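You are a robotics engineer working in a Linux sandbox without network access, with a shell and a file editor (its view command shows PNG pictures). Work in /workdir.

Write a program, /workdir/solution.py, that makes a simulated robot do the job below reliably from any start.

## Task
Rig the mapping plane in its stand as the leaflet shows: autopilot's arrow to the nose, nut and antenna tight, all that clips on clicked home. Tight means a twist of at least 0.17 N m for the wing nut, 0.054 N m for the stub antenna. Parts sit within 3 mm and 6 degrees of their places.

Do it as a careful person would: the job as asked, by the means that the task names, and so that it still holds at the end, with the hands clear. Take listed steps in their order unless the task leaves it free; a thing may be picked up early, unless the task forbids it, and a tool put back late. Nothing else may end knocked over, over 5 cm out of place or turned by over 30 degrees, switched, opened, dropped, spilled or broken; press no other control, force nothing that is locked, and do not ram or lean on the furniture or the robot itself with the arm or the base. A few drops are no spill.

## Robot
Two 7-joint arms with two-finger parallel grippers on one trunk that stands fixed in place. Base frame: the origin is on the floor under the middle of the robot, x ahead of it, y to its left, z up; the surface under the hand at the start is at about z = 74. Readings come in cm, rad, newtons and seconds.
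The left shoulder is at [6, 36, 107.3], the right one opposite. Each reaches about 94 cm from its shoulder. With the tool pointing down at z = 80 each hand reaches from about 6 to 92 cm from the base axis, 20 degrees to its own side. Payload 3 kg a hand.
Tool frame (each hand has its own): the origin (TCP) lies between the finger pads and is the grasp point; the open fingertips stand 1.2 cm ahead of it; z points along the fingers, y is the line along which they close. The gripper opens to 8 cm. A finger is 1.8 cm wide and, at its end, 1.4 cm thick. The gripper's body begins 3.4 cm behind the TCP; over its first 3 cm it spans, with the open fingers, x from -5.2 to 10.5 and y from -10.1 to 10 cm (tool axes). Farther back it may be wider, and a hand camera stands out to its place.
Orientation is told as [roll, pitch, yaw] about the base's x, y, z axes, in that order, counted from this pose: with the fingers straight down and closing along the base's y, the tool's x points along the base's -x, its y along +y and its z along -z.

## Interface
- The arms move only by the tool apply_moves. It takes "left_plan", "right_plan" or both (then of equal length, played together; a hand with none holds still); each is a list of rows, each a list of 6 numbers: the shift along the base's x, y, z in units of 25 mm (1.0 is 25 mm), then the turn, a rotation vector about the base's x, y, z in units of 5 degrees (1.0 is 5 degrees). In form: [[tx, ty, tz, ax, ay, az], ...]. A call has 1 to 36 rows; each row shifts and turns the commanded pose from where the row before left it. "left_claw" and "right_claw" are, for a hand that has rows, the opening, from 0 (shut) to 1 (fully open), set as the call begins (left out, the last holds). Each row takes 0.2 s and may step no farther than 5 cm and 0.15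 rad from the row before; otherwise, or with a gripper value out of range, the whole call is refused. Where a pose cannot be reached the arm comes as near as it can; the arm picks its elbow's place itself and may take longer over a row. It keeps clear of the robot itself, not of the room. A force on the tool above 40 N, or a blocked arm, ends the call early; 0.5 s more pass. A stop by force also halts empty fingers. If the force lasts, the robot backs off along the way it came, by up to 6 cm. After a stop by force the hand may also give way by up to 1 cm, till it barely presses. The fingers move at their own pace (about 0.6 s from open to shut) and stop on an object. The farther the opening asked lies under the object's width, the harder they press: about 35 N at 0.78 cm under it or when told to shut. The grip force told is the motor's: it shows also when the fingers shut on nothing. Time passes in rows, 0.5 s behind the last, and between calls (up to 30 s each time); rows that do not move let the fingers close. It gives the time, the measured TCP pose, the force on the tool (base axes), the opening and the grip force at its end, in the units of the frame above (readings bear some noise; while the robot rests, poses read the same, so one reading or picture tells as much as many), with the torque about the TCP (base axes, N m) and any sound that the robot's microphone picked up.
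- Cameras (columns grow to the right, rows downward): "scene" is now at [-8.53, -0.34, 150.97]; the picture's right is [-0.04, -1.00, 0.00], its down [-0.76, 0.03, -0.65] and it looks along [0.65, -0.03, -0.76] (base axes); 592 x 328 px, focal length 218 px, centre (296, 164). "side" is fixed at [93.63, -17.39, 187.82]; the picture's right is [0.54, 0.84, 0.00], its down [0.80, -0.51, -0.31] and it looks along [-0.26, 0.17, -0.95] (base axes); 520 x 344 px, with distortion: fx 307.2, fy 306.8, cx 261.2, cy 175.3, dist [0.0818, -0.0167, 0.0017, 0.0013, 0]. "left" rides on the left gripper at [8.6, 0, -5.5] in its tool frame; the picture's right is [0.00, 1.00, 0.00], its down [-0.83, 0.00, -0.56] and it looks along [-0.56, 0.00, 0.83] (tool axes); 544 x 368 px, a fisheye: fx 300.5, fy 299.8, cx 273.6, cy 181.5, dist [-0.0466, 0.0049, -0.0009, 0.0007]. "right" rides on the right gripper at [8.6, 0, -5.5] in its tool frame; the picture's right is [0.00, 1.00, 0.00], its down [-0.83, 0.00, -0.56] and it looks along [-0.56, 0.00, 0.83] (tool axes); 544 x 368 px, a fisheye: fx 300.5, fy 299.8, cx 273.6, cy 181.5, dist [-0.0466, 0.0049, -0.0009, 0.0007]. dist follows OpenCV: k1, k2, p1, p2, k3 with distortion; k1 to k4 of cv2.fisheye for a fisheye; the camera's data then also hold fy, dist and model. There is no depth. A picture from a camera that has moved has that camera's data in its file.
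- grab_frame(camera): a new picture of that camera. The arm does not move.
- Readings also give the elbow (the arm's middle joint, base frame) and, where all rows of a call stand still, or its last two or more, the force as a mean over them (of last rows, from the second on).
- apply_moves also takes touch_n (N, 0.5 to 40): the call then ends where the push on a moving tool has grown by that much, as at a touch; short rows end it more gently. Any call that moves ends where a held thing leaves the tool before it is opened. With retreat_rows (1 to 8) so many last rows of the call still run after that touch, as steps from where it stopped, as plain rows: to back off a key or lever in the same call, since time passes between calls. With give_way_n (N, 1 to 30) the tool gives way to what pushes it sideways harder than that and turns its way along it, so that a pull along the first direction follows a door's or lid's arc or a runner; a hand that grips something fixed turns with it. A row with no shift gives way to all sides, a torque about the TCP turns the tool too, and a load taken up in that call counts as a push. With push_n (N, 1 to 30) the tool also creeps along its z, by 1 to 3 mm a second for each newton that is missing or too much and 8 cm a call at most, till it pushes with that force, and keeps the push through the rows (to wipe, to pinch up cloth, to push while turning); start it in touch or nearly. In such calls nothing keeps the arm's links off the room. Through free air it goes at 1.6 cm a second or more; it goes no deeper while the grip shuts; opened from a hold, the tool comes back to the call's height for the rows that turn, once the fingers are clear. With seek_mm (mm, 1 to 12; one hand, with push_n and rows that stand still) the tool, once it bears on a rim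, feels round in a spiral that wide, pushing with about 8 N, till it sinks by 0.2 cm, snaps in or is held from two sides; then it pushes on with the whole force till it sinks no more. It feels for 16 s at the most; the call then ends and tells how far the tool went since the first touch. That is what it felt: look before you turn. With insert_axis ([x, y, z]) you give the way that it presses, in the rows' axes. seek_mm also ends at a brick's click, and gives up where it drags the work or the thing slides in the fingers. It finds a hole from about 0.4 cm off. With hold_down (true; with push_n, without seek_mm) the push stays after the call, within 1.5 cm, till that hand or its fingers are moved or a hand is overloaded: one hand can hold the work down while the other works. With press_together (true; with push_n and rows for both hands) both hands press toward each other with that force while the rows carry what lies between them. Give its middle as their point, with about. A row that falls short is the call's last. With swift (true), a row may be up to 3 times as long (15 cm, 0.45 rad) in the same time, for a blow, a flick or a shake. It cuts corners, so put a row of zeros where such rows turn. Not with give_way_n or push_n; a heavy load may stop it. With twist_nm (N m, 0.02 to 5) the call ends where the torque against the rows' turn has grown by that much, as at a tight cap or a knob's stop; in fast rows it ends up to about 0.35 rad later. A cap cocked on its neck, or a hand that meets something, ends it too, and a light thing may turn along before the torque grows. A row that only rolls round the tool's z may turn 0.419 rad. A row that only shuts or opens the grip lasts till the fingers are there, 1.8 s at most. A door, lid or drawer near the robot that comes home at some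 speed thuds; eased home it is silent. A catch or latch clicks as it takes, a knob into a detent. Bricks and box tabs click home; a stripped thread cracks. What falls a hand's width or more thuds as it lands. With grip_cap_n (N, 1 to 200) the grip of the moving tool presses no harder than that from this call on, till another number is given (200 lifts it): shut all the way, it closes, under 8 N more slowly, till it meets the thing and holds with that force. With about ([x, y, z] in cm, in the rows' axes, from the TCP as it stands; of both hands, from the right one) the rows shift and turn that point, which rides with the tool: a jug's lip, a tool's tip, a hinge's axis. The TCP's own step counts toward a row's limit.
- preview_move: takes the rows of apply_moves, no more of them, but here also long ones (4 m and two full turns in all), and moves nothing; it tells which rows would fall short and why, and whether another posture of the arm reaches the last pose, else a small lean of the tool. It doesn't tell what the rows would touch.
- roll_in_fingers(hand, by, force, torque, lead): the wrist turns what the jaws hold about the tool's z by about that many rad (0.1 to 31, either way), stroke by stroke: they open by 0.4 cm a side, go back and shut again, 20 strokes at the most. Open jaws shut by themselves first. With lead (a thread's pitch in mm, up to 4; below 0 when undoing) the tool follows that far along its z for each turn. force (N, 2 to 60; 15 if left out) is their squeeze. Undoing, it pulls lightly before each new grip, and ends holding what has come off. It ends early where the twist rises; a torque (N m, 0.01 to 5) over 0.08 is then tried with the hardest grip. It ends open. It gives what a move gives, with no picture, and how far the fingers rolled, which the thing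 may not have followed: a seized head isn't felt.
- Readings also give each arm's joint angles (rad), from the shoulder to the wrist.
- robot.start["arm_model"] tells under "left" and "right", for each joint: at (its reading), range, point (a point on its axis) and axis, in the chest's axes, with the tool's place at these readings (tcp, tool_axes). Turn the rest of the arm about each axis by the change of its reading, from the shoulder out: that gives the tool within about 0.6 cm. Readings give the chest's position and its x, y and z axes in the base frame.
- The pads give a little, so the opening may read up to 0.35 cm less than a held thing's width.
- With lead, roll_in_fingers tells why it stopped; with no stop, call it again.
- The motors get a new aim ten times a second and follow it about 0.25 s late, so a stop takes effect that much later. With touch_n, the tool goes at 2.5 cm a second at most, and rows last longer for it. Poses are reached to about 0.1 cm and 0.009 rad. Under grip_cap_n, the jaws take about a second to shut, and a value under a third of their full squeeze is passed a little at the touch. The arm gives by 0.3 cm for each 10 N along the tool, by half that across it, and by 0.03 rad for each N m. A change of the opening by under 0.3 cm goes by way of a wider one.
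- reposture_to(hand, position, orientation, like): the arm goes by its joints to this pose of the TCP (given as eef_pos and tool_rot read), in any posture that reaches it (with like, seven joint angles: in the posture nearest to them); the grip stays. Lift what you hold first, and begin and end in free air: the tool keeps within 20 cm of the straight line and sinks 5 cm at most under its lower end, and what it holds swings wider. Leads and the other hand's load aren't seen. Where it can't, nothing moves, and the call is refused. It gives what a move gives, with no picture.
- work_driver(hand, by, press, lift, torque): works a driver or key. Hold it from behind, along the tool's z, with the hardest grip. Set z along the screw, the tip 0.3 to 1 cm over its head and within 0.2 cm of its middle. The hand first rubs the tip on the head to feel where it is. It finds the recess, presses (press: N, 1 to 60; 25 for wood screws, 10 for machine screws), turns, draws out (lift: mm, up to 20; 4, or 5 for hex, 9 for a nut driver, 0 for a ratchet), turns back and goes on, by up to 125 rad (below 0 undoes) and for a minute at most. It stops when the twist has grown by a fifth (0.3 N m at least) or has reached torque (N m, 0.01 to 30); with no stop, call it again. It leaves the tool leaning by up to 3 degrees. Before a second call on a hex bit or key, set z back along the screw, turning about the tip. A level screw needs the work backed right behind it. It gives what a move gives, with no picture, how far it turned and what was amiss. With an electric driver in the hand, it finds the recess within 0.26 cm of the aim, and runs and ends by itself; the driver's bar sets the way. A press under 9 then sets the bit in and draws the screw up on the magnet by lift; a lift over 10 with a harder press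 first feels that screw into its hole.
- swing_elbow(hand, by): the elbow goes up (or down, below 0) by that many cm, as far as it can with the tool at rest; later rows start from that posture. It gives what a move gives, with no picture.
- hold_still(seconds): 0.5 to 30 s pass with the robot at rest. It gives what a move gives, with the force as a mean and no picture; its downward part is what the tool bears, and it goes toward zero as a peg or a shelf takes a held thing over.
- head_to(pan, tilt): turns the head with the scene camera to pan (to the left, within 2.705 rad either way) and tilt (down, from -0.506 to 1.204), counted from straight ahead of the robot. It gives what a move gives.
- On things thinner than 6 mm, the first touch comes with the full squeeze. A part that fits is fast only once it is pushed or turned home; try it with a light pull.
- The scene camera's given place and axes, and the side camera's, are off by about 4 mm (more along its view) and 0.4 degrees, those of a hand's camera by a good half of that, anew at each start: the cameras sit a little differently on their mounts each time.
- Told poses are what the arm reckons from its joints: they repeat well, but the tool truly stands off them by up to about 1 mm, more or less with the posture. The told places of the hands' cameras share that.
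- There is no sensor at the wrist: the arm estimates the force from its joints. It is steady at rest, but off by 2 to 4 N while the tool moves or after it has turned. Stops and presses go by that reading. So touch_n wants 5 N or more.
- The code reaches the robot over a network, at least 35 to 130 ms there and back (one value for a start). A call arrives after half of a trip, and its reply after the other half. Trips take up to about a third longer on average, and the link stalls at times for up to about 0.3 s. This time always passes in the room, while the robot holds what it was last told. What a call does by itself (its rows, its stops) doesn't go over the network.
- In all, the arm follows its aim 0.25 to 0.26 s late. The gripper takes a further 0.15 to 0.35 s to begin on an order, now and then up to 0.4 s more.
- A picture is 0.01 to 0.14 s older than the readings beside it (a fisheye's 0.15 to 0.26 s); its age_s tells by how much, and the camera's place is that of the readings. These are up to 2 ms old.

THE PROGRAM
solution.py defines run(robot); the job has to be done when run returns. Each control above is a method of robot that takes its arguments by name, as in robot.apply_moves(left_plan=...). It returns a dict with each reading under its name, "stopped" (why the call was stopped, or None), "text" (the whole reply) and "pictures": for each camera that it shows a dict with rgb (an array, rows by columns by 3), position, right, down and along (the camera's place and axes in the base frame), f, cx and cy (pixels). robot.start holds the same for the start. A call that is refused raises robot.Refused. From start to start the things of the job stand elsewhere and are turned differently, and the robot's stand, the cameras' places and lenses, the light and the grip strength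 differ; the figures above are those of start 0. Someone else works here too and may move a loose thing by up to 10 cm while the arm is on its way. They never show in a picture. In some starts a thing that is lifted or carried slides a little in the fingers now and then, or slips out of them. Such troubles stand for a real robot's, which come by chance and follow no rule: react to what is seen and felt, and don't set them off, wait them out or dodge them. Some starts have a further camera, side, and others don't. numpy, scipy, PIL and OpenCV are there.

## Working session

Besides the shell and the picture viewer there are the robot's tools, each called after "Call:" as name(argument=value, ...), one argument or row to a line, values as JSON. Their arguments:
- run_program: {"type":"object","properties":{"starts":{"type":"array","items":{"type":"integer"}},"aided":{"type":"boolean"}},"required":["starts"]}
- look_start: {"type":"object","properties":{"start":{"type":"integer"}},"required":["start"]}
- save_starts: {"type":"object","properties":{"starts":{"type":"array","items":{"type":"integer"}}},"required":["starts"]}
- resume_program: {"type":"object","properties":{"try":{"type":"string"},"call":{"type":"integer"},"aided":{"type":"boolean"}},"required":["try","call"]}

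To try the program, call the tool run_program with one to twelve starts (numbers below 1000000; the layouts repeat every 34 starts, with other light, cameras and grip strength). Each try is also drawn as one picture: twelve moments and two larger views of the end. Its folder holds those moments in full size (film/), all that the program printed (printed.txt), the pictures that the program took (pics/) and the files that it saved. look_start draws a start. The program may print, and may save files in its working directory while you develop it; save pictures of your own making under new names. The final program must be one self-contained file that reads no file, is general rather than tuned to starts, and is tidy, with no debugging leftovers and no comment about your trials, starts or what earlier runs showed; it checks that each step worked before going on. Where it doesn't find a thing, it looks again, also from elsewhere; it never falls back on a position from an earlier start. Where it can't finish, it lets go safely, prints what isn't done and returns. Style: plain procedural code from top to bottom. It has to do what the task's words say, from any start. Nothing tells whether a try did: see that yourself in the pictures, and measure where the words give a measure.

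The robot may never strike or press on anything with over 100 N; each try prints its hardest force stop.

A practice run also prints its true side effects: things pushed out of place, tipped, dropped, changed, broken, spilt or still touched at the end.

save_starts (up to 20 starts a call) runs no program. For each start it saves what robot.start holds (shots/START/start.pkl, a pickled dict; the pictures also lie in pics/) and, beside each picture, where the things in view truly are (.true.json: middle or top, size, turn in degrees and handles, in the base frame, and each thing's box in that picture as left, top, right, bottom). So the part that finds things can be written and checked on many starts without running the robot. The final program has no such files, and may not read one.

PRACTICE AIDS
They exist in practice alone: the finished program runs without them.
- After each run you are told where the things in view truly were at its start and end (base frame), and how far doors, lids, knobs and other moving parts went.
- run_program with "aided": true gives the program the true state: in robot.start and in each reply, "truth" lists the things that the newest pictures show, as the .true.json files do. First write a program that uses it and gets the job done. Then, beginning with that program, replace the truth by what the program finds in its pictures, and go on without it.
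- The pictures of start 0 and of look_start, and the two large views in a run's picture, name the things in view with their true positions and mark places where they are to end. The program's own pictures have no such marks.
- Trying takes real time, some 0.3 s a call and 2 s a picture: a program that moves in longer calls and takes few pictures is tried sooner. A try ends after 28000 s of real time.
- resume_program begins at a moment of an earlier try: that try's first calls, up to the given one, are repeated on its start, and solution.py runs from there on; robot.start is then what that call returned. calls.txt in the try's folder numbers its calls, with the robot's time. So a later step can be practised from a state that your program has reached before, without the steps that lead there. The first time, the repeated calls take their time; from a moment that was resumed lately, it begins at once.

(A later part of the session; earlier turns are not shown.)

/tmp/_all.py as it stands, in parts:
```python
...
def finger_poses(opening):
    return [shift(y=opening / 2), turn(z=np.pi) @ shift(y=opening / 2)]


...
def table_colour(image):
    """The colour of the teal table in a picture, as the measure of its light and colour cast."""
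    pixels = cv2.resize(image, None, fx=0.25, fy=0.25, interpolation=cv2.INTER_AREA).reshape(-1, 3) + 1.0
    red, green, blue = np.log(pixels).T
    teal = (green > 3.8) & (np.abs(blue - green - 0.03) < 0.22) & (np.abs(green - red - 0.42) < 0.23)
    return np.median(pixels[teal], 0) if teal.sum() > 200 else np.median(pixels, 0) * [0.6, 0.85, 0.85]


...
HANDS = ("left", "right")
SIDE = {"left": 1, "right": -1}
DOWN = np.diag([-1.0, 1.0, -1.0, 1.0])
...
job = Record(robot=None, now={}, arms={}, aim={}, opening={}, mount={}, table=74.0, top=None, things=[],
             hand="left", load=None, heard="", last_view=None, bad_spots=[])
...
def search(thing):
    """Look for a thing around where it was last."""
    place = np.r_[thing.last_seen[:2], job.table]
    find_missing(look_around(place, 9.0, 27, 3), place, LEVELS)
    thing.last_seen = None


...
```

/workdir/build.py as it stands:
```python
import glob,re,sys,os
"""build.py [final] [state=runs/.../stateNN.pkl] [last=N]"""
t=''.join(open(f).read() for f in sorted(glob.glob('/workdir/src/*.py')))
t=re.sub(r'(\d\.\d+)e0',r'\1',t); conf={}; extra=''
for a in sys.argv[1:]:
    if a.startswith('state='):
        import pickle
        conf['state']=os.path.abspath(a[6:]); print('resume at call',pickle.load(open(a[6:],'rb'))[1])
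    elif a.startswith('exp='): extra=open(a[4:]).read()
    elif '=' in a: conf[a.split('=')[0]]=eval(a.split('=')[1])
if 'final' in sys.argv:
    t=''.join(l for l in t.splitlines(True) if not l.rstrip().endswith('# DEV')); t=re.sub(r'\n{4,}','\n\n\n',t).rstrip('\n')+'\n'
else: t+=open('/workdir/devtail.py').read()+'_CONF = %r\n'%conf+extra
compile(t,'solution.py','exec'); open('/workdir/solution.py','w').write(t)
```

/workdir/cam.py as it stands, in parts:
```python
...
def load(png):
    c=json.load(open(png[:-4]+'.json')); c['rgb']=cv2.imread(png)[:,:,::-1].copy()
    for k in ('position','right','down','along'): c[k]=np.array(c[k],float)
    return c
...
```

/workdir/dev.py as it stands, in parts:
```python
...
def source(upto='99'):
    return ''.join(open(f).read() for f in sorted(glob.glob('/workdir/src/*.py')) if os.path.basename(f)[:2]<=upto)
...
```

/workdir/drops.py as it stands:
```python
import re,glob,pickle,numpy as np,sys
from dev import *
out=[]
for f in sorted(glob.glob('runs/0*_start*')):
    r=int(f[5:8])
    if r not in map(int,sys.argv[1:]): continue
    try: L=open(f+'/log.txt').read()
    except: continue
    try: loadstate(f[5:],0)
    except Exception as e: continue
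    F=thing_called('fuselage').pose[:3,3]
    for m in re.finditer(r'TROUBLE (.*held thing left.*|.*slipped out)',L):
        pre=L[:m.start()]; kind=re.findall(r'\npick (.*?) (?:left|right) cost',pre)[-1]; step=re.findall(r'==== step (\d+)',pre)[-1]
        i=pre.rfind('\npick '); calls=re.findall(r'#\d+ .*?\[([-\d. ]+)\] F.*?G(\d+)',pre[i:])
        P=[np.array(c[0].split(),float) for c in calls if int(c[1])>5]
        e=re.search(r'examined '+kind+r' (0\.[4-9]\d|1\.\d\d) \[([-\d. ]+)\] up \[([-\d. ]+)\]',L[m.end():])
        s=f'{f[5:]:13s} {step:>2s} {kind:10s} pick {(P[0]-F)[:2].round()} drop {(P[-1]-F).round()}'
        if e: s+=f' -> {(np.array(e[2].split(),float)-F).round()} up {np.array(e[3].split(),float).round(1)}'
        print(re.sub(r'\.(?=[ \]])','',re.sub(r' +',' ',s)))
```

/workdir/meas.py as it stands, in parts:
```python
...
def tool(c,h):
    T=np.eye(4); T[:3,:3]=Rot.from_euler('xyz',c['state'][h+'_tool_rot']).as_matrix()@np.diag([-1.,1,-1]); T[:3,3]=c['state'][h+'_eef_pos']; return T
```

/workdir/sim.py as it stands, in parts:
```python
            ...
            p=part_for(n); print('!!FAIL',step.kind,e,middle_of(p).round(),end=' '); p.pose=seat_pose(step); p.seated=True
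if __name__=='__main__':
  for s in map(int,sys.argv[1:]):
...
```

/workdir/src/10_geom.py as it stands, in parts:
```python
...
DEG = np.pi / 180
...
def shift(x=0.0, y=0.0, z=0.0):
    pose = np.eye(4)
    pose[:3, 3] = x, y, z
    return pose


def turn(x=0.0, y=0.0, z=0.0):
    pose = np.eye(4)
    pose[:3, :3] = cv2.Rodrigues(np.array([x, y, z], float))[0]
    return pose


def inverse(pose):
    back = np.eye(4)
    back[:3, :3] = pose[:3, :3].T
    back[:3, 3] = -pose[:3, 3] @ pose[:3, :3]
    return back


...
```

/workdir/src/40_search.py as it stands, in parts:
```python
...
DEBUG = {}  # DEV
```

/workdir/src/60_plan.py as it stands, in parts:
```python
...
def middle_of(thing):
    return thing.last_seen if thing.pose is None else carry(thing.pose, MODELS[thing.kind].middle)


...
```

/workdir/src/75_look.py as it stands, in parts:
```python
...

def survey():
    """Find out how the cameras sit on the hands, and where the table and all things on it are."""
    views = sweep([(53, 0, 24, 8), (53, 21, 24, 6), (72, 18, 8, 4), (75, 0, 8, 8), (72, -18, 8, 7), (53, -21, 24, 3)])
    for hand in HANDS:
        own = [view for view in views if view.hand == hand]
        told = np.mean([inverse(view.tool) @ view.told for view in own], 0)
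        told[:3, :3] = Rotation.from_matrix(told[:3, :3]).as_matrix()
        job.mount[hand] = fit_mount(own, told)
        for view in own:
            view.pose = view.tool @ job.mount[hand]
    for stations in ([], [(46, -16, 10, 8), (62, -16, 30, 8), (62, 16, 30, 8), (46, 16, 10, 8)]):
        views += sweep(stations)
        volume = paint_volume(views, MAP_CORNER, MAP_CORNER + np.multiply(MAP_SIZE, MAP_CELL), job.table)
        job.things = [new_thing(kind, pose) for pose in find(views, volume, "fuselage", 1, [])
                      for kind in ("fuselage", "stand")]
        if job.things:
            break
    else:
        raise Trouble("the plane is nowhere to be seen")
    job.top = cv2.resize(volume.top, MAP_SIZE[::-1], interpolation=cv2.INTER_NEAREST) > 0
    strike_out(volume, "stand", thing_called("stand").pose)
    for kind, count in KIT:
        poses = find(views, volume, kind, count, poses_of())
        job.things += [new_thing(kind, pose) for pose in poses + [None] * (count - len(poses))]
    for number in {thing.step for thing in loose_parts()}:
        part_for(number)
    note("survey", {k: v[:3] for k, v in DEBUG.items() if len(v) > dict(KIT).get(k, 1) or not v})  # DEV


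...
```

View /workdir/v/a1.png

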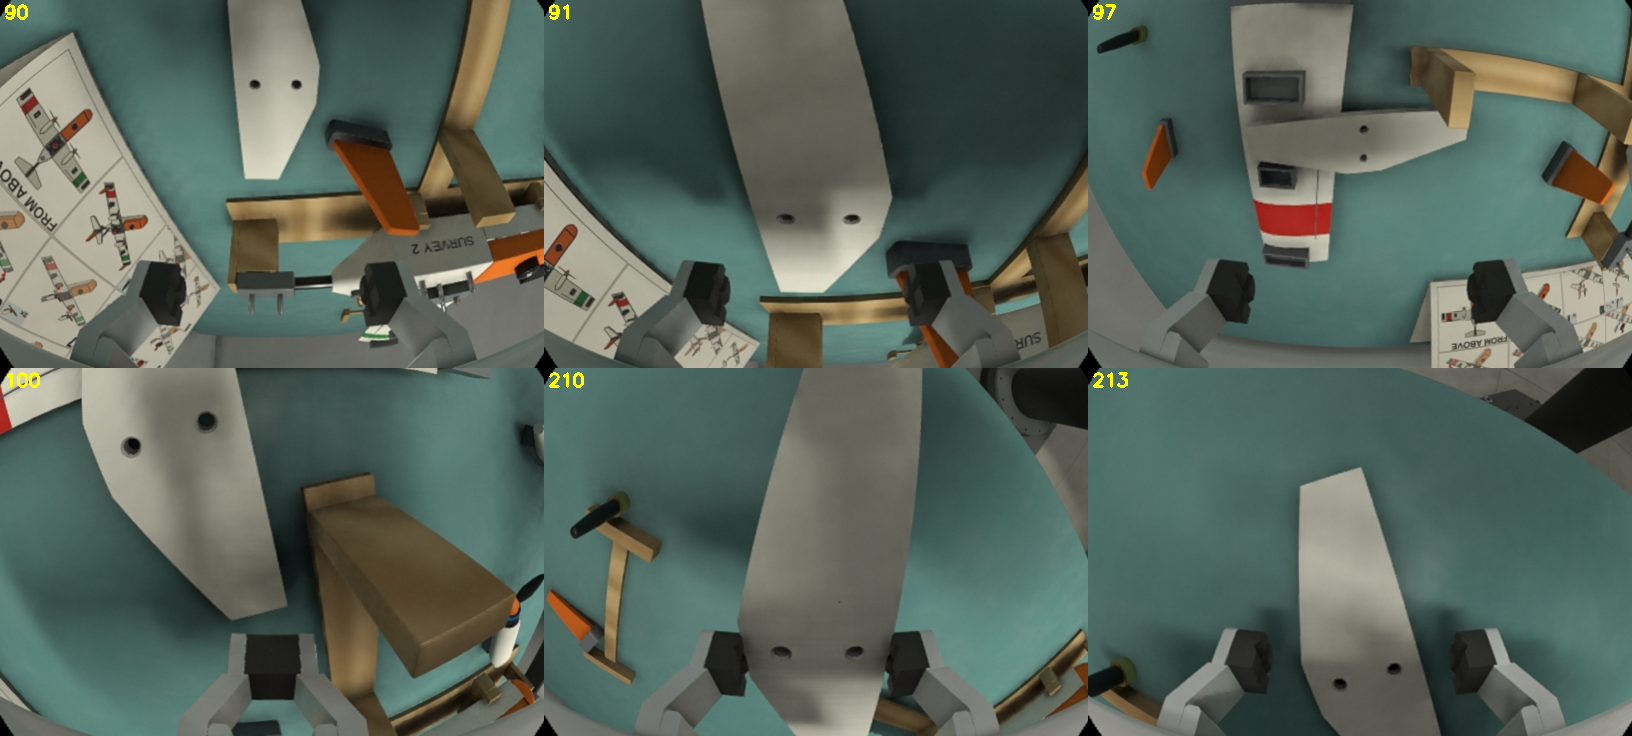

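```bash
cd /workdir && cat dev.py dbg1.py | head -60; python build.py; python drops.py 13 14 16 20; python build.py final; sed -n 118,276p src/40_search.py | cut -c1-125
```

```text
import os
os.environ['OPENBLAS_NUM_THREADS']='1'
import glob,pickle,re,sys,time,numpy as np,cv2
from meas import stack,frame,gam
np.set_printoptions(precision=3,suppress=True,linewidth=170)
def source(upto='99'):
    return ''.join(open(f).read() for f in sorted(glob.glob('/workdir/src/*.py')) if os.path.basename(f)[:2]<=upto)
open('/tmp/_all.py','w').write(source()); exec(compile(source(),'/tmp/_all.py','exec'))
def tool_of(st,h):
    T=np.eye(4); T[:3,:3]=Rotation.from_euler('xyz',st[h+'_tool_rot']).as_matrix()@np.diag([-1.,1,-1]); T[:3,3]=st[h+'_eef_pos']; return T
def mkview(c,mount=None):
    h=c['hand']; T=tool_of(c['state'],h)
    v=Record(image=c['rgb'],tool=T,pose=T@(MOUNT if mount is None else mount[h]),lens=[float(x) for x in (c['f'],c['fy'],c['cx'],c['cy'],*c['dist'])],fingers=finger_poses(c['state'][h+'_gripper_width']),hand=h,state=c['state'],tag=c.get('tag'),load=[])
    v.table=table_colour(v.image)
    return v
def loadviews(path,mount=None): return [mkview(c,mount) for c in pickle.load(open(glob.glob(f'/workdir/runs/{path}*/shots.pkl')[0],'rb'))]
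def overlay(view,items,size=400,others=(),box=None,g=0.7,pad=12):
    cs=[c for c in (edge_cues(view,k,p,others,3) for k,p in items) if c]
    if not cs and box is None: return np.zeros((10,10,3),np.uint8)
    if box is None:
        px=np.vstack([c.pixels for c in cs]); x0,y0=np.maximum(px.min(0)-pad,0).astype(int); x1,y1=np.minimum(px.max(0)+pad,[544,368]).astype(int)
    else: x0,y0,x1,y1=box
    sc=size/max(x1-x0,(y1-y0)); im=cv2.resize(gam(view.image[y0:y1,x0:x1],g),None,fx=sc,fy=sc,interpolation=cv2.INTER_CUBIC)
    for c in cs:
        ok=(c.strength*(abs(c.offsets)<1)).max(1)>.3
        for p,o in zip(c.pixels,ok):
            x,y=np.round((p-[x0,y0]+.5)*sc-.5).astype(int)
            if 0<=y<im.shape[0]-1 and 0<=x<im.shape[1]-1: im[y:y+1+(sc>1.3),x:x+1+(sc>1.3)]=(0,255,0) if o else (255,0,255)
    return im
KIND={'autopilot':'autopilot','bay hatch':'hatch','gps puck':'gps','green-banded wing':'green wing','red-banded wing':'red wing','mapping camera':'camera','motor pod':'pod','plane battery':'battery','stub antenna':'antenna','tail fin':'fin','tailplane':'tailplane','wing clamp':'clamp','wing nut':'nut','wing servo':'servo','winglet':'winglet'}
def true_things(s):
    from tr import truth
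    out=[]
    for t in truth(s%34):
        k=KIND[t['name']]; p=frame(*t['centre'],t['yaw']+90)@shift(*-MODELS[k].middle)
        if t['tilt']==0: p[2,3]=t['foot_top_z'][0]
        out.append((k,p,t['tilt']))
    return out
def note(*a): print(*a)
def rundir(name): return sorted(glob.glob(f'/workdir/runs/{name}*') if '_' not in name else glob.glob(f'/workdir/runs/{name}'))[0]
def runviews(name):
    d=rundir(name); out={}
    with open(d+'/views.pkl','rb') as f:
        while True:
            try: v=Record(**pickle.load(f))
            except EOFError: break
            out[v.number]=v
    S=sorted(glob.glob(d+'/state*.pkl')); mount=pickle.load(open(S[0],'rb'))[0]['mount'] if S else {h:MOUNT for h in HANDS}
    job.mount=mount
    class L(dict):
        def __getitem__(s,k):
            v=dict.__getitem__(s,k)
            if v.image is None: v.image=np.ascontiguousarray(cv2.imread(d+'/v%03d.png'%k)[:,:,::-1]); v.pose=v.tool@mount[v.hand]
            return v
    return L(out)
def loadstate(name,k): vars(job).update(pickle.load(open(rundir(name)+'/state%02d.pkl'%k,'rb'))[0])
from sim import *
def setup(s):
    W=WW[s]
    job.things=[new_thing(*w) for w in W]; job.top=np.zeros(MAP_SIZE,bool); F=W[0][1]
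013_start36 3 servo pick [ 6 -7] drop [ 5 -7 12] -> [10 -6 1] up [-0 1 0]
013_start36 3 hatch pick [-15 19] drop [-16 19 15] -> [-15 22 1] up [-0 0 -1]
013_start58 6 red wing pick [-15 -46] drop [-12 -39 15] -> [-11 -46 3] up [0 0 1]
013_start64 0 battery pick [-13 20] drop [-14 9 15] -> [-13 23 2] up [-0 1 0]
013_start64 0 battery pick [-2 51] drop [-3 51 6] -> [-2 51 2] up [ 0 -0 1]
013_start64 6 pod pick [ -9 -15] drop [ -9 -16 11] -> [ -8 -15 2] up [0.3 0 0.9]
013_start64 11 pod pick [10 39] drop [10 40 6] -> [ 9 38 2] up [-0 -0 1]
013_start85 5 green wing pick [17 46] drop [-0 10 21] -> [-8 20 2] up [ 0.2 0 -1 ]
013_start88 2 autopilot pick [ 7 25] drop [-2 9 16] -> [-8 13 2] up [0 1 0]
013_start88 9 servo pick [-20 8] drop [-20 8 12] -> [-20 8 1] up [-0 0 1]
013_start88 9 servo pick [-20 8] drop [-18 18 14] -> [-26 11 1] up [-0 1 -0]
014_start1 3 hatch pick [-23 12] drop [-7 57 4] -> [-11 58 2] up [0 0 1]
014_start1 6 red wing pick [ -8 -16] drop [ -8 -16 6] -> [ -7 -21 1] up [0 0 1]
014_start62 7 clamp pick [23 33] drop [18 39 14] -> [23 33 0] up [ 0 -0 1]
016_start35 8 nut pick [17 29] drop [17 29 7] -> [17 29 1] up [0 0 1]
016_start42 0 battery pick [-11 28] drop [-13 18 15] -> [-9 27 2] up [0 0 1]
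016_start42 6 red wing pick [-15 -50] drop [-15 -47 14] -> [-12 -48 2] up [0.3 0 1 ]
016_start42 7 clamp pick [18 27] drop [18 27 8] -> [18 27 0] up [-0 0 1]
016_start42 15 tailplane pick [ 20 -37] drop [ 19 -23 16] -> [ 20 -37 0] up [0 0 1]
016_start46 0 battery pick [-9 11] drop [14 53 5] -> [14 53 2] up [-0 0 1]
016_start46 2 autopilot pick [-8 16] drop [-8 16 7] -> [-7 17 2] up [-0 0 1]
016_start63 16 fin pick [ 1 -33] drop [ 1 -33 28] -> [ 9 -37 1] up [ 0 -1 -0.1]
016_start63 16 fin pick [ 19 -25] drop [ 19 -25 5] -> [ 18 -27 1] up [-0 -1 -0.1]
016_start63 16 fin pick [ 19 -25] drop [ 19 -25 14] -> [ 18 -27 1] up [-0 -1 -0.1]
016_start63 16 fin pick [ 19 -25] drop [ 19 -25 11] -> [ 24 -21 1] up [-0 -1 -0.1]
016_start63 16 fin pick [ 20 -24] drop [ 20 -24 8] -> [ 20 -26 1] up [ 0 -1 -0.1]
016_start63 16 fin pick [ 17 -25] drop [ 17 -25 14] -> [ 16 -24 1] up [ 0 -1 -0.1]
016_start67 7 clamp pick [29 28] drop [29 28 4] -> [29 28 0] up [0 0 1]
016_start67 10 servo pick [-20 14] drop [ -5 -10 19] -> [-12 13 1] up [-0 1 -0]
020_start10 7 clamp pick [30 35] drop [21 23 19] -> [22 24 1] up [ 0.2 -0.1 1 ]
020_start11 0 battery pick [-11 17] drop [-12 13 15] -> [-13 18 2] up [-0 -0 1]
020_start11 6 clamp pick [13 -9] drop [ 14 -22 14] -> [ 13 -10 0] up [-0 -0 1]
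020_start12 0 battery pick [-19 -13] drop [-17 -8 16] -> [-18 -9 2] up [-0 -0 1]
020_start12 0 battery pick [-18 -9] drop [-17 -8 15] -> [-19 -10 2] up [ 0 -0 1]
020_start12 6 pod pick [ -6 -15] drop [ -7 -15 6] -> [ -7 -14 2] up [ 0 -0 1]
020_start5 5 green wing pick [-5 50] drop [-5 50 7] -> [-9 53 2] up [ 0.1 -0 1 ]
020_start5 8 nut pick [-8 35] drop [14 35 12] -> [ 9 35 1] up [0 0 1]
020_start54 6 fin pick [ -5 -30] drop [-17 21 10] -> [-20 28 3] up [-1 -0 0]
020_start54 8 nut pick [-7 18] drop [-7 13 18] -> [-8 17 1] up [-0 0 1]
020_start70 3 hatch pick [ 5 17] drop [ 5 17 12] -> [ 5 17 2] up [0 0 1]
020_start70 6 fin pick [18 -6] drop [-15 12 19] -> [-13 8 3] up [-1 0 0.1]
020_start70 7 clamp pick [19 19] drop [19 19 9] -> [19 19 0] up [-0 -0 1]
020_start9 0 battery pick [ 5 22] drop [ 9 52 13] -> [ 8 52 2] up [ 0 -0 1]
020_start9 5 clamp pick [ 7 12] drop [ 7 12 5] -> [15 31 0] up [-0 0 1]
020_start9 13 winglet pick [ 20 -11] drop [18 32 18] -> [21 24 2] up [-1 -0 0.1]
    model = MODELS[kind]
    cells = np.round((carry(pose, model.skin) - volume.corner)[:, :2] / CELL).astype(int)
    within = ((cells >= 0) & (cells < volume.top.shape)).all(1)
    for paint in set(model.skin_colours):
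        covered = np.zeros(volume.top.shape, np.uint8)
        covered[tuple(cells[within & (model.skin_colours == paint)].T)] = 1
        volume.odds[paint] *= 1 - cv2.dilate(covered, np.ones((3, 3), np.uint8))


def resting(kind, pose, down):
    """The pose tipped about the thing's lowest corner till that direction of it points down, and stood on z = 0."""
    corners = carry(pose, MODELS[kind].corners)
    pose = nudged(pose, np.r_[0, 0, 0, turn_onto(pose[:3, :3] @ down, -UP)], corners[corners[:, 2].argmin()])
    return raised(pose, -carry(pose, MODELS[kind].corners)[:, 2].min())


# The directions of a part that may point down after a fall.
SIDES, TOP = [(0, 1, 0), (1, 0, 0), (0, -1, 0), (-1, 0, 0)], [(0, 0, 1)]
FALLEN = {**dict.fromkeys(("battery", "camera", "autopilot", "hatch", "servo", "gps", "nut"), SIDES + TOP),
          "green wing": TOP, "red wing": TOP, "pod": TOP + [(0.46, 0.87, -0.2), (0.46, -0.87, -0.2)],
          "winglet": [(0, 1, 0.08), (0, -1, 0.08), (0.99, 0, -0.143), (-0.852, 0, 0.523)],
          "fin": [(0, 1, 0.08), (0, -1, 0.08), (1, 0, -0.049), (-0.913, 0, 0.408)],
          "antenna": [(0, 1, 0.1), (0, -1, 0.1)]}
ANY_SIDE = [down for down in itertools.product((-1, 0, 1), repeat=3) if any(down)]


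def at_rest(kind, pose):
    """How the part settles on z = 0 from this pose."""
    return resting(kind, pose, min([-UP, *FALLEN.get(kind, ())], key=lambda down: pose[2, :3] @ down))


def is_propped(kind, pose):
    """Whether the part leans on something."""
    return length(turn_between(pose, at_rest(kind, pose))) > 3 * DEG


FLAT = [1.0, 1.0, 0.08, 0.01, 0.01, 0.3]
LOOSE = [1.0, 1.0, 1.0, 0.25, 0.25, 0.3]
LOOK_ALIKE = {"autopilot": (90, 180, 270), "camera": (90,), "winglet": (180,), "fin": (180,), "tailplane": (180,)}


def share_in_sight(view, kind, pose, others):
    model = MODELS[kind]
    return in_sight(view, carry(pose, model.skin[model.skin_picks[::5]]), others).mean()


def best_views(views, kind, pose, others, count):
    """The views that show most of the thing."""
    middle = carry(pose, MODELS[kind].middle)
    worth = [share_in_sight(view, kind, pose, others) / length(middle - view.pose[:3, 3]) ** 2 for view in views]
    return [views[k] for k in np.argsort(worth)[::-1][:count] if worth[k] > 0]


def near_to(others, kind, pose, distance=8.0):
    middle = carry(pose, MODELS[kind].middle)
    return [(other, place) for other, place in others if length(carry(place, MODELS[other].middle) - middle)
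            < MODELS[kind].radius + MODELS[other].radius + distance]


def settle(views, kind, pose, others, spread=FLAT):
    """The best fit from a rough pose, with the poses that look like it tried too, and its agreement."""
    others = near_to(others, kind, pose)
    views = best_views(views, kind, pose, others, 4)
    if kind.endswith("wing"):
        starts = [raised(pose, 1.0) @ turn(y=tilt * DEG) for tilt in (0, -16, 16)] + [pose]
        fits = [fit_pose(views, kind, start, LOOSE, others, (14, 10, 6, 3)) for start in starts]
    elif spread is LOOSE:
        fits = [fit_pose(views, kind, pose, LOOSE, others, (14, 10, 6, 3))]
    else:
        first = fit_pose(views, kind, pose, FLAT, others, (8, 5, 3))
        pivot = first[:3, 3] if is_upright(first) else carry(first, MODELS[kind].middle)
        starts = [nudged(first, np.r_[0, 0, 0, 0, 0, angle * DEG], pivot) for angle in LOOK_ALIKE.get(kind, ())]
        fits = [first] + [fit_pose(views, kind, start, FLAT, others, (8, 5, 3)) for start in starts]
    shares = [max((share_in_sight(view, kind, fit, others) for view in views), default=0) for fit in fits]
    scores = [agreement(views, kind, fit, others) * min(share / 0.3, 1) for fit, share in zip(fits, shares)]
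    return max(scores), fits[np.argmax(scores)]


def rough_poses(volume, kind, count, fallen):
    """Rounds of poses to try, and how freely to fit them. A fallen part may lie any way up, or lean."""
    def tipped(downs):
        return [pose for down in downs for pose in likely_poses(volume, kind, resting(kind, SAME, down), 2)]

    if fallen:
        yield tipped([-UP, *FALLEN.get(kind, ())]), FLAT
    for pose in likely_poses(volume, kind, SAME, count + 6):
        yield [pose], FLAT
    if fallen:
        yield tipped(ANY_SIDE), LOOSE


def runs_through(kind, pose, others):
    """Whether much of the thing would lie inside another."""
    model = MODELS[kind]
    points, middle = carry(pose, model.skin[model.skin_picks[::5]]), carry(pose, model.middle)
    return any(hidden_by(MODELS[other], place, points, middle, -0.4).mean() > 0.3 for other, place in others)


def find(views, volume, kind, count, others, fallen=False):
    """Poses of up to so many things of a kind besides the known others."""
    fits = []
    for starts, spread in rough_poses(volume, kind, count, fallen):
        fits += [fit for start in starts for fit in [settle(views, kind, start, others, spread)]
                 if volume.corner[2] > job.table + 1 or not runs_through(kind, fit[1], others)]
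        fits.sort(key=lambda pair: -pair[0])
        middles = np.array([carry(pose, MODELS[kind].middle) for _, pose in fits])
        fits = [fit for k, fit in enumerate(fits)
                if (length(middles[:k] - middles[k]) > 0.6 * MODELS[kind].radius).all()]
        if sum(score > 0.6 for score, _ in fits) >= count:
            break
    DEBUG[kind] = [round(float(f[0]), 2) for f in fits]  # DEV
    poses = [pose for score, pose in fits[:count] if score > 0.35]
    for pose in poses:
        strike_out(volume, kind, pose)
    return poses


# The height of the face that bears a print, or the hatch's peg.
MARKED = {"battery": 3.3, "camera": 3.3, "autopilot": 3.25, "gps": 1.4, "hatch": 2.6}


def top_marks(views, kind, pose, others):
    """From -1 where the part's top looks blank to 1 where it shows its mark; 0 if it is out of sight."""
    grid = np.linspace(-0.9, 0.9, 31)
    points, votes = carry(pose, box(grid, grid, [MARKED.get(kind, 0)])), []
    for view in views if kind in MARKED else ():
        ray = view.pose[:3, 3] - points.mean(0)
        if ray @ pose[:3, 2] > 0.3 * length(ray) and in_sight(view, points[::7], others).all():
            red, _, blue = np.log(sample(view.image, project(view, points)) + 25.0).T.reshape(3, 31, 31)
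            face = red - blue if kind == "hatch" else red
            detail = cv2.GaussianBlur(face, None, 1.0) - cv2.GaussianBlur(face, None, 3.2)
            votes.append(np.clip((detail[3:-3, 3:-3].std() - 0.038) / 0.02, -1, 1))
            DEBUG.setdefault("marks", []).append(round(float(detail[3:-3, 3:-3].std()), 3))  # DEV
    return np.mean(votes) if votes else 0.0


def which_way_up(views, kind, pose, others, table):
    """The best fit with any side of the part down at this place, or leaning on something, and its score."""
    model, fits = MODELS[kind], []
    middle, level = carry(pose, model.middle), max(carry(pose, model.corners)[:, 2].min(), table)

    def judged(start, spread, handicap):
        fit = fit_pose(views, kind, start, spread, others, (14, 8, 5, 3))
        handicap += 0.3 * max(table - 0.25 - carry(fit, model.corners)[:, 2].min(), 0)
        return agreement(views, kind, fit, others) + 0.2 * top_marks(views, kind, fit, others) - handicap, fit

    for quarter in Rotation.create_group("O").as_rotvec():
        start = nudged(pose, np.r_[0, 0, 0, pose[:3, :3] @ quarter], middle)
        lying = raised(at_rest(kind, start), level)
        if length(turn_between(start, lying)) < 36 * DEG:
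            fits.append(judged(lying, FLAT, 0.02 * (not is_upright(lying))))
    fits.sort(key=lambda pair: -pair[0])
    DEBUG["way"] = [(round(float(s), 2), int(lean(f) / DEG + 0.5)) for s, f in fits[:12]]  # DEV
    starts = [pose] + [fit for _, fit in fits[:3]]
    fits += [judged(start @ turn(x=roll * DEG), LOOSE, 0.05) for start in starts for roll in (0, 20, -20)]
    return max(fits, key=lambda pair: pair[0])


DEBUG = {}  # DEV
```

```bash
cd /workdir && sed -n 1,162p src/50_arms.py | sed -n '/^def tool_pose/,$p' | grep -v "^$" | head -120; cat devtail.py
```

```text
def tool_pose(hand):
    pose = shift(*job.now[hand + "_eef_pos"])
    pose[:3, :3] = Rotation.from_euler("xyz", job.now[hand + "_tool_rot"]).as_matrix()
    return pose @ DOWN
def arm_poses(hand, joints):
    """For rows of joint angles: the tool's poses, and a point on each joint's axis with that axis."""
    arm = job.arms[hand]
    poses = np.tile(arm.chest, (len(joints), 1, 1))
    points, axes = np.zeros((2, len(joints), 7, 3))
    for k, (point, axis) in enumerate(zip(arm.points, arm.axes)):
        points[:, k], axes[:, k] = poses[:, :3] @ np.r_[point, 1], poses[:, :3, :3] @ axis
        cross = np.cross(np.eye(3), axis)
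        angle = (joints[:, k] - arm.at[k])[:, None, None]
        swing = np.sin(angle) * cross + (1 - np.cos(angle)) * (cross @ cross)
        poses[:, :3] += poses[:, :3, :3] @ swing @ np.c_[np.eye(3), -point]
    return poses @ arm.tool, points, axes
def solve_arm(hand, tools):
    """Joint angles with the elbow up for each tool pose, and how strained they are (inf: out of reach)."""
    arm, side = job.arms[hand], SIDE[hand]
    tools = np.asarray(tools)
    outward = tools[:, :2, 3] - carry(arm.chest, arm.points[0])[:2]
    bearing = np.arctan2(outward[:, 1], outward[:, 0])
    yaw = np.arctan2(-tools[:, 0, 1] - tools[:, 1, 0], tools[:, 1, 1] - tools[:, 0, 0])
    low, high = arm.ranges[:, 0] + 0.1, arm.ranges[:, 1] - 0.1
    low[3], low[5] = 0.68, 0.15
    middle = (low[6] + high[6]) / 2
    joints = np.tile([0, 0.5, 0, 1.7, 0, 0.95, 0], (len(tools), 1))
    joints[:, 0], joints[:, 6] = -side * bearing, middle + wrapped(side * (yaw - bearing) - middle)
    ease = np.array([1, 1, 0.05, 1, 1, 1, 1])
    for _ in range(14):
        poses, points, axes = arm_poses(hand, joints)
        miss = np.hstack([(tools - poses)[:, :3, 3] / 30,
                          np.cross(poses[:, :3, :3], tools[:, :3, :3], axis=1).sum(2) / 2])
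        slopes = np.concatenate([np.cross(axes, poses[:, None, :3, 3] - points) / 30, axes], 2) * ease[:, None]
        step = slopes @ np.linalg.solve(slopes.transpose(0, 2, 1) @ slopes + 0.002 * np.eye(6), miss[..., None])
        joints = np.clip(joints + np.clip(ease * step[..., 0], -0.4, 0.4), low, high)
    slack = np.minimum(joints - low, high - joints)
    strain = (np.maximum(1 - slack / 0.4, 0) ** 2).sum(1) + 0.3 * joints[:, 4] ** 2
    return joints, np.where(length(miss) < 0.002, strain, np.inf)
def joints_now(hand):
    return np.array(job.now[hand + "_joint angles"], float)
def rows_through(start, goals, pace):
    """Rows of apply_moves that lead through the poses in steps of so many cm."""
    rows = []
    for goal in goals:
        way, twist = goal[:3, 3] - start[:3, 3], turn_between(start, goal)
        count = int(max(length(way) / pace, length(twist) / 0.145)) + 1
        rows += [(np.r_[way / 2.5, twist / (5 * DEG)] / count).tolist()] * count
        start = goal
    return rows
def move(hand, goals, pace=4.5, rest=0, opening=None, **options):
    """Lead the tool through the poses, then rest for so many rows. Gives why it was stopped, or None."""
    start = job.aim[hand]
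    rows = rows_through(start, goals, pace) + [[0.0] * 6] * rest
    if opening is not None:
        job.opening[hand] = float(np.clip(opening, 0, WIDEST))
        options[hand + "_claw"] = job.opening[hand] / WIDEST
    job.aim[hand] = goals[-1] if len(goals) else start
    for first in range(0, len(rows), 36):
        stopped = call("apply_moves", **{hand + "_plan": rows[first:first + 36]}, **options)["stopped"]
        options.pop(hand + "_claw", None)
        if stopped:
            job.aim[hand] = tool_pose(hand)
            if "row's line" in stopped and len(goals) == 1:
                way = goals[0][:3, 3] - start[:3, 3]
                part = (tool_pose(hand)[:3, 3] - start[:3, 3]) @ way / (way @ way + 1e-9)
                job.aim[hand] = nudged(start, part * np.r_[way, turn_between(start, goals[0])], start[:3, 3])
            return stopped
    if "push_n" in options or length(tool_pose(hand)[:3, 3] - job.aim[hand][:3, 3]) > 1.0:
        job.aim[hand] = tool_pose(hand)
    return None
def glide(hand, goals, **options):
    """A move through free air that nothing should stop; if it ends off its goal, it is mended once."""
    stopped = move(hand, goals, **options)
    there = tool_pose(hand)
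    if not stopped and max(length((there - goals[-1])[:3, 3]), 10 * length(turn_between(there, goals[-1]))) > 0.28:
        note("mended", (there - goals[-1])[:3, 3], turn_between(there, goals[-1]) / DEG)  # DEV
        move(hand, [], rest=1)
        job.aim[hand] = tool_pose(hand)
        stopped = move(hand, goals[-1:], pace=1.0, rest=1)
    if stopped:
        raise Trouble(stopped)
def move_both(goals, opening):
    plans = {hand + "_plan": rows_through(job.aim[hand], [goals[hand]], 4.5) for hand in HANDS}
    count = max(map(len, plans.values())) + 1
    plans = {name: rows + [[0.0] * 6] * (count - len(rows)) for name, rows in plans.items()}
    stopped = call("apply_moves", **plans, left_claw=opening / WIDEST, right_claw=opening / WIDEST)["stopped"]
    for hand in HANDS:
        short = stopped or length(tool_pose(hand)[:3, 3] - goals[hand][:3, 3]) > 1.0
        job.aim[hand], job.opening[hand] = tool_pose(hand) if short else goals[hand], opening
def reposture(hand, tool, joints):
    """Bring the arm back to its usual posture, in free air."""
    angles = Rotation.from_matrix((tool @ DOWN)[:3, :3]).as_euler("xyz")
    try:
        stopped = call("reposture_to", hand=hand, position=tool[:3, 3].tolist(), orientation=angles.tolist(),
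                       like=joints.tolist())["stopped"]
    except Trouble:
        return
    job.aim[hand] = tool_pose(hand) if stopped else tool
def take_view(hand):
    picture = job.robot.grab_frame(camera=hand)["pictures"][hand]
    tool, told = tool_pose(hand), shift(*picture["position"])
    told[:3, :3] = np.transpose([picture[axis] for axis in ("right", "down", "along")])
    opening = job.now[hand + "_gripper_width"]
    image = np.ascontiguousarray(picture["rgb"], np.uint8)
    view = Record(hand=hand, image=image, table=table_colour(image), tool=tool, told=told,
                  load=[(job.load.part.kind, tool @ job.load.held)] if job.load else [],
                  pose=tool @ job.mount[hand] if hand in job.mount else told,
                  lens=[float(picture[name]) for name in ("f", "fy", "cx", "cy")] + list(map(float, picture["dist"])),
                  fingers=finger_poses(job.opening[hand] if abs(job.opening[hand] - opening) < 0.12 else opening))
    job.last_view = view
    return view


# ---- development logging (never part of the final file)
import os as _os, pickle as _pickle, time as _time, glob as _glob, json as _json, traceback as _tb
_START = int(_os.getcwd().split("start")[-1].split("_")[0]) if "start" in _os.getcwd() else -1
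_LOG = open("log.txt", "a"); _N = Record(call=0, view=0, step=0, first=0)
def _fmt(x):
    if isinstance(x, np.ndarray): return "[" + " ".join("%.2f" % v for v in x.ravel()) + "]"
    if isinstance(x, (float, np.floating)): return "%.2f" % x
    if isinstance(x, (tuple, list)): return "(" + " ".join(map(_fmt, x)) + ")"
    return str(x)
def note(*a):
    _LOG.write(" ".join(map(_fmt, a)) + "\n"); _LOG.flush()
_call, _take_view, _rig, _begin, _run = call, take_view, rig, begin, run
_SKIP = ("clock", "left", "right", "chest", "head pan", "stops so far")
def call(control, **a):
    _N.call += 1
    try: r = _call(control, **a)
    except Exception as e:
        note("  !REFUSED", control, repr(e)); _N.call -= 1; raise
    h = a.get("hand") or ("left" if "left_plan" in a else "right" if "right_plan" in a else job.hand)
    extra = [l for l in r["text"].split("\n") if not (l.startswith(_SKIP) and (l.split(":")[0] in r or "joints allow" in l or l.startswith("stops")))]
    extra = [l.replace("the force on the tool changed by as much as was asked", "touch").replace("; the commanded pose now lies on the row's line, as far along as the tool got", "").replace("stopped in ", "").replace(" hand)", ")") for l in extra]
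    opts = {k.split("_")[-1] if "claw" in k else k: round(v, 2) if isinstance(v, float) else v for k, v in a.items() if "plan" not in k and k not in ("hand", "position", "orientation", "like", "insert_axis")}
    note("  #%d %.0fs" % (_N.call, r["clock"]), h[0], len(a.get(h + "_plan", ())) or control, *("%s=%s" % kv for kv in opts.items()), np.array(r[h + "_eef_pos"]), "F", str(r[h + "_force"]).replace(",", ""), "w", r[h + "_gripper_width"], "G%.0f" % r[h + "_grip_force"], *(["|"] + extra if extra else []))
    return r
def take_view(hand):
    v = _take_view(hand); _N.call += 1; _N.view += 1; v.number = _N.view; v.call = _N.call
    cv2.imwrite("v%03d.png" % v.number, v.image[:, :, ::-1])
    with open("views.pkl", "ab") as f: _pickle.dump({**vars(v), "image": None, "things": [(t.kind, t.pose) for t in job.things]}, f)
    note("  view", v.number)
    return v
def rig(k):
    step = STEPS[k]
    if k < _N.first or k > _CONF.get("last", 99) or k not in _CONF.get("steps", range(99)): return
    _pickle.dump(({n: v for n, v in vars(job).items() if n not in ("robot", "now")}, _N.call), open("state%02d.pkl" % k, "wb"))
    note("==== step", k, step.kind, "call", _N.call, "cpu %.0f" % _time.process_time(), "real %.0f" % (_time.time() - _N.t0))
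    return _rig(k)
def begin(robot):
    _N.t0 = _time.time()
    if robot.start["clock"] > 1:
        state, _N.call = _pickle.load(open(_CONF["state"], "rb")); vars(job).update(state)
        job.robot, job.now = robot, dict(robot.start); _N.first = int(_CONF["state"][-6:-4])
        if "left_eef_pos" not in job.now: call("hold_still", seconds=0.5)
    else: _begin(robot)
def run(robot):
    if "clock" not in robot.start: robot.start["clock"] = 99
    try: _run(robot)
    except Exception:
        note("CRASH", _tb.format_exc()); print(_tb.format_exc()[-700:])
    note("==== end", "cpu %.0f" % _time.process_time(), "real %.0f" % (_time.time() - _N.t0))
```

```bash
cd /workdir && cat > fl.py <<'E'
"""offline replay of a final-build run's pictures"""
from sim import *
import json,dev
exec(re.search(r'def survey\(\):.*?\n\n\n',source(),re.S)[0].replace('def survey','def survey0'),vars(dev))
def picviews(name):
    out=[]
    for p in sorted(glob.glob(f'/workdir/runs/{name}/pics/*.png'),key=lambda p:int(p.split('/')[-1].split('_')[0])):
        if p.split('/')[-1].startswith('000'): continue
        c=json.load(open(p[:-3]+'json')); told=shift(*c['position']); told[:3,:3]=Rotation.from_matrix(np.transpose([c[a] for a in ('right','down','along')])).as_matrix()
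        im=np.ascontiguousarray(cv2.imread(p)[:,:,::-1])
        out.append(Record(hand=p[:-4].split('_')[-1],image=im,table=table_colour(im),told=told,pose=told,load=[],lens=[float(c[n]) for n in ('f','fy','cx','cy')]+c['dist'],fingers=finger_poses(8.0)))
    return out
def replay(name):
    V=picviews(name); S=[(53, 0, 24, 8), (53, 21, 24, 6), (72, 18, 8, 4), (75, 0, 8, 8), (72, -18, 8, 7), (53, -21, 24, 3)]
    for h in HANDS:
        own=[v for v in V if v.hand==h]
        M=np.mean([inverse(shift(x,y+SIDE[h]*26,job.table+32)@turn(y=p*DEG)@DOWN)@v.told for v,(x,y,p,o) in zip(own,S)],0); M[:3,:3]=Rotation.from_matrix(M[:3,:3]).as_matrix()
        for v in own: v.tool=v.told@inverse(M)
        for v,s in zip(own,S): v.fingers=finger_poses(s[3])
    dev.sweep=lambda st:list(V[:12]) if len(st)==6 else []
    dev.survey0()
    for v in V: v.pose=v.tool@job.mount[v.hand]
    return V
if __name__=='__main__':
    V=replay(sys.argv[1])
    for t in job.things: print(t.kind,None if t.pose is None else middle_of(t).round(1),DEBUG.get(t.kind,[])[:4])
E
python fl.py 026_start154; sed -n 1,117p src/40_search.py | cut -c1-125
```

```text
survey {}
fuselage [68.6  0.  81.1] [0.78]
stand [68.8  0.  78.1] []
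leaflet [102.7  -4.8  87.1] [0.88]
green wing [74.6 44.7 76.4] [0.89]
red wing [ 73.1 -46.7  75.9] [0.86]
rest [ 70.  -40.7  74.6] [0.76, 0.63]
rest [69.  40.5 74.7] [0.76, 0.63]
hatch [93.  24.7 75.5] [0.78]
tailplane [ 88.7 -21.9  74.2] [0.72]
pod [ 59.9 -27.9  75.6] [0.73, 0.67]
pod [ 52.1 -12.1  75.6] [0.73, 0.67]
clamp [61.3 17.7 74.3] [0.63]
battery [77.3 31.  75.6] [0.92]
camera [47.  18.2 75.5] [0.7]
autopilot [64.4 31.7 75.6] [0.74]
fin [ 61.1 -16.2  77.9] [0.81]
winglet [ 77.7 -23.8  76.6] [0.81, 0.78]
winglet [ 81.7 -15.8  76.5] [0.81, 0.78]
antenna [66.3 -9.6 76.9] [0.71]
gps [49.2 27.1 74.6] [0.79]
nut [77.4 13.1 74.6] [0.87]
servo [61.3 25.2 75.4] [0.73, 0.72]
servo [55.   8.4 75.2] [0.73, 0.72]


def agreement(views, kind, pose, others=()):
    """How well the pictures show the thing at this pose, from 0 to 1, by its outline and its paints."""
    model = MODELS[kind]
    picks = model.skin_picks
    drawn, outline = 0.0, 1.5
    painted, counted = np.zeros(len(PAINTS)), np.zeros(len(PAINTS))
    for view in views:
        cue = edge_cues(view, kind, pose, others, 3)
        if not cue:
            continue
        slack = 1.0 + 0.04 * length(cue.pull)[:, None]
        match = (cue.strength * (0.4 + 0.6 * cue.own) * np.exp(-0.5 * (cue.offsets / slack) ** 2)).max(1)
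        drawn += (cue.weight * np.minimum(1.5 * match, 1))[cue.outline].sum()
        outline += cue.weight[cue.outline].sum()
        eye = carry(inverse(pose), view.pose[:3, 3])
        rays = eye - model.skin[picks]
        seen = picks[(rays * model.skin_normals[picks]).sum(1) > 0.25 * length(rays)]
        seen = seen[~hidden_by(model, SAME, model.skin[seen], eye, -0.012)]
        seen = seen[in_sight(view, carry(pose, model.skin[seen]), others)]
        if len(seen):
            paints = model.skin_colours[seen]
            rgb = sample(view.image, project(view, carry(pose, model.skin[seen])))
            painted += np.bincount(paints, likeness(view, rgb, paints), len(PAINTS))
            counted += np.bincount(paints, minlength=len(PAINTS))
    shares = np.sqrt(counted + 1e-9)
    return drawn / outline * (painted / shares).sum() / shares.sum()


# ---------------------------------------------------------------- finding things by their paints

CELL, LAYER, LAYERS = 0.4, 0.7, 13


def paint_volume(views, low, high, table):
    """For a grid over the table, the mean odds of each paint in the pictures that show a cell."""
    xs, ys = (np.arange(low[k], high[k], CELL, dtype=np.float32) for k in (0, 1))
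    points = np.stack(np.meshgrid(xs, ys, np.float32(table), indexing="ij"), -1)[:, :, 0]
    sums = np.zeros((LAYERS, len(xs), len(ys), len(PAINTS) + 1), np.uint16)
    for view in views:
        odds = paint_odds(view, cv2.resize(view.image, None, fx=0.5, fy=0.5, interpolation=cv2.INTER_AREA))
        odds = np.dstack([odds, np.ones_like(odds[..., 0])])
        free = np.ones(odds.shape[:2], np.uint8)
        for finger in view.fingers:
            for _, corners in SHAPES["finger"][0]:
                outline = project(view, carry(view.tool @ finger, corners)) / 2
                cv2.fillConvexPoly(free, cv2.convexHull(outline.round().astype(np.int32)), 0)
        odds *= free[..., None]
        for layer in range(LAYERS):
            points[..., 2] = table + layer * LAYER
            pixels = project(view, points)
            rays = points - view.pose[:3, 3].astype(np.float32)
            weight = 1500 * in_picture(view, pixels, 8) * (rays[..., 2] ** 2 / (rays * rays).sum(-1)) ** 1.5
            sums[layer] += (sample(odds, pixels / 2 - 0.25) * weight[..., None]).astype(np.uint16)
    odds = np.array([(255.0 * layer[..., :-1] / (layer[..., -1:] + 30.0)).astype(np.uint8) for layer in sums])
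    bare = cv2.morphologyEx((odds[0, ..., TEAL] > 160).astype(np.uint8), cv2.MORPH_OPEN, np.ones((5, 5), np.uint8))
    top = np.zeros_like(bare)
    if bare.any():
        cv2.fillConvexPoly(top, cv2.convexHull(cv2.findNonZero(bare)), 1)
    return Record(odds=np.ascontiguousarray(odds.transpose(3, 0, 1, 2)), corner=np.array([*low, table]), top=top)


def stencil(kind, stance):
    """Points just inside the thing that show their paint, and points beside it that must not."""
    if kind == "leaflet":
        sheet = box((1, 3), np.linspace(-20.3, 20.3, 20), [0])
        table = np.vstack([box([-1], np.linspace(-20, 20, 20), [0]), box(range(8), span(21.8), [0])])
        return ((np.vstack([sheet, table]), np.repeat([WHITE, TEAL], [len(sheet), len(table)])),
                (table, np.full(len(table), WHITE)))
    model = MODELS[kind]
    points, normals = carry(stance, model.skin), model.skin_normals @ stance[:3, :3].T
    low = points[:, 2] < LAYER * (LAYERS - 0.5) - 0.2
    picks = np.random.default_rng(0).permutation(np.flatnonzero(low & (normals[:, 2] > -0.3)))[:600]
    picks = picks[~hidden_by(model, stance, points[picks] + 0.1 * normals[picks], 1000 * UP, 0)]
    paints = model.skin_colours[picks]
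    beside = (points[picks, None] + ring(0, 0, 0, 0.75, 8)).reshape(-1, 3)
    plan = KDTree(points[thinned(points * [1, 1, 0], 0.2), :2])
    outside = np.flatnonzero(plan.query(beside[:, :2])[0] > 0.68)
    outside = outside[spread_out(beside[outside], 40)]
    groups = [picks[paints == paint] for paint in set(paints)]
    share = 80 / sum(len(group) ** 0.7 for group in groups)
    inside = np.concatenate([group[spread_out(points[group], int(share * len(group) ** 0.7))] for group in groups])
    return (points[inside] - 0.2 * normals[inside], model.skin_colours[inside]), (beside[outside], paints[outside // 8])


def likely_poses(volume, kind, stance, count):
    """The places and headings at which the thing, resting that way up, best suits the paints seen."""
    groups = stencil(kind, stance)
    middle = groups[0][0].mean(0) * [1, 1, 0]
    radius = max(length((points - middle)[:, :2]).max() for points, _ in groups)
    pad = int(radius / CELL) + 2
    size = volume.top.shape
    padded = {paint: np.pad(volume.odds[paint], ((0, 0), (pad, pad), (pad, pad)))
              for paint in set(groups[0][1]) | set(groups[1][1])}
    best, headings = np.full(size, -1.0, np.float32), np.zeros(size, np.float32)
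    for angle in np.linspace(0, 2 * np.pi, 4 * int(np.clip(2 * radius, 5, 28)), endpoint=False):
        score = np.zeros(size, np.float32)
        for (points, paints), weight in zip(groups, (1.0, -0.6)):
            cells = np.round(carry(turn(z=angle), points - middle) / [CELL, CELL, LAYER]).astype(int) + [pad, pad, 0]
            total = np.zeros(size, np.uint16)
            for (i, j, layer), paint in zip(cells, paints):
                total += padded[paint][max(layer, 0), i:i + size[0], j:j + size[1]]
            score += total * np.float32(weight / 255 / len(points))
        headings[score > best] = angle
        best = np.maximum(best, score)
    poses, best = [], best * volume.top
    while len(poses) < count and best.max() > 0.12:
        i, j = np.unravel_index(best.argmax(), size)
        poses.append(shift(*volume.corner + [i * CELL, j * CELL, 0]) @ turn(z=headings[i, j])
                     @ shift(*-middle) @ stance)
        cv2.circle(best, (int(j), int(i)), int(np.clip(0.5 * radius, 1.5, 3.0) / CELL), -1.0, -1)
    return poses


def strike_out(volume, kind, pose):
    """Take a found thing's paints out of the volume, so that nothing else is seen in them."""
```

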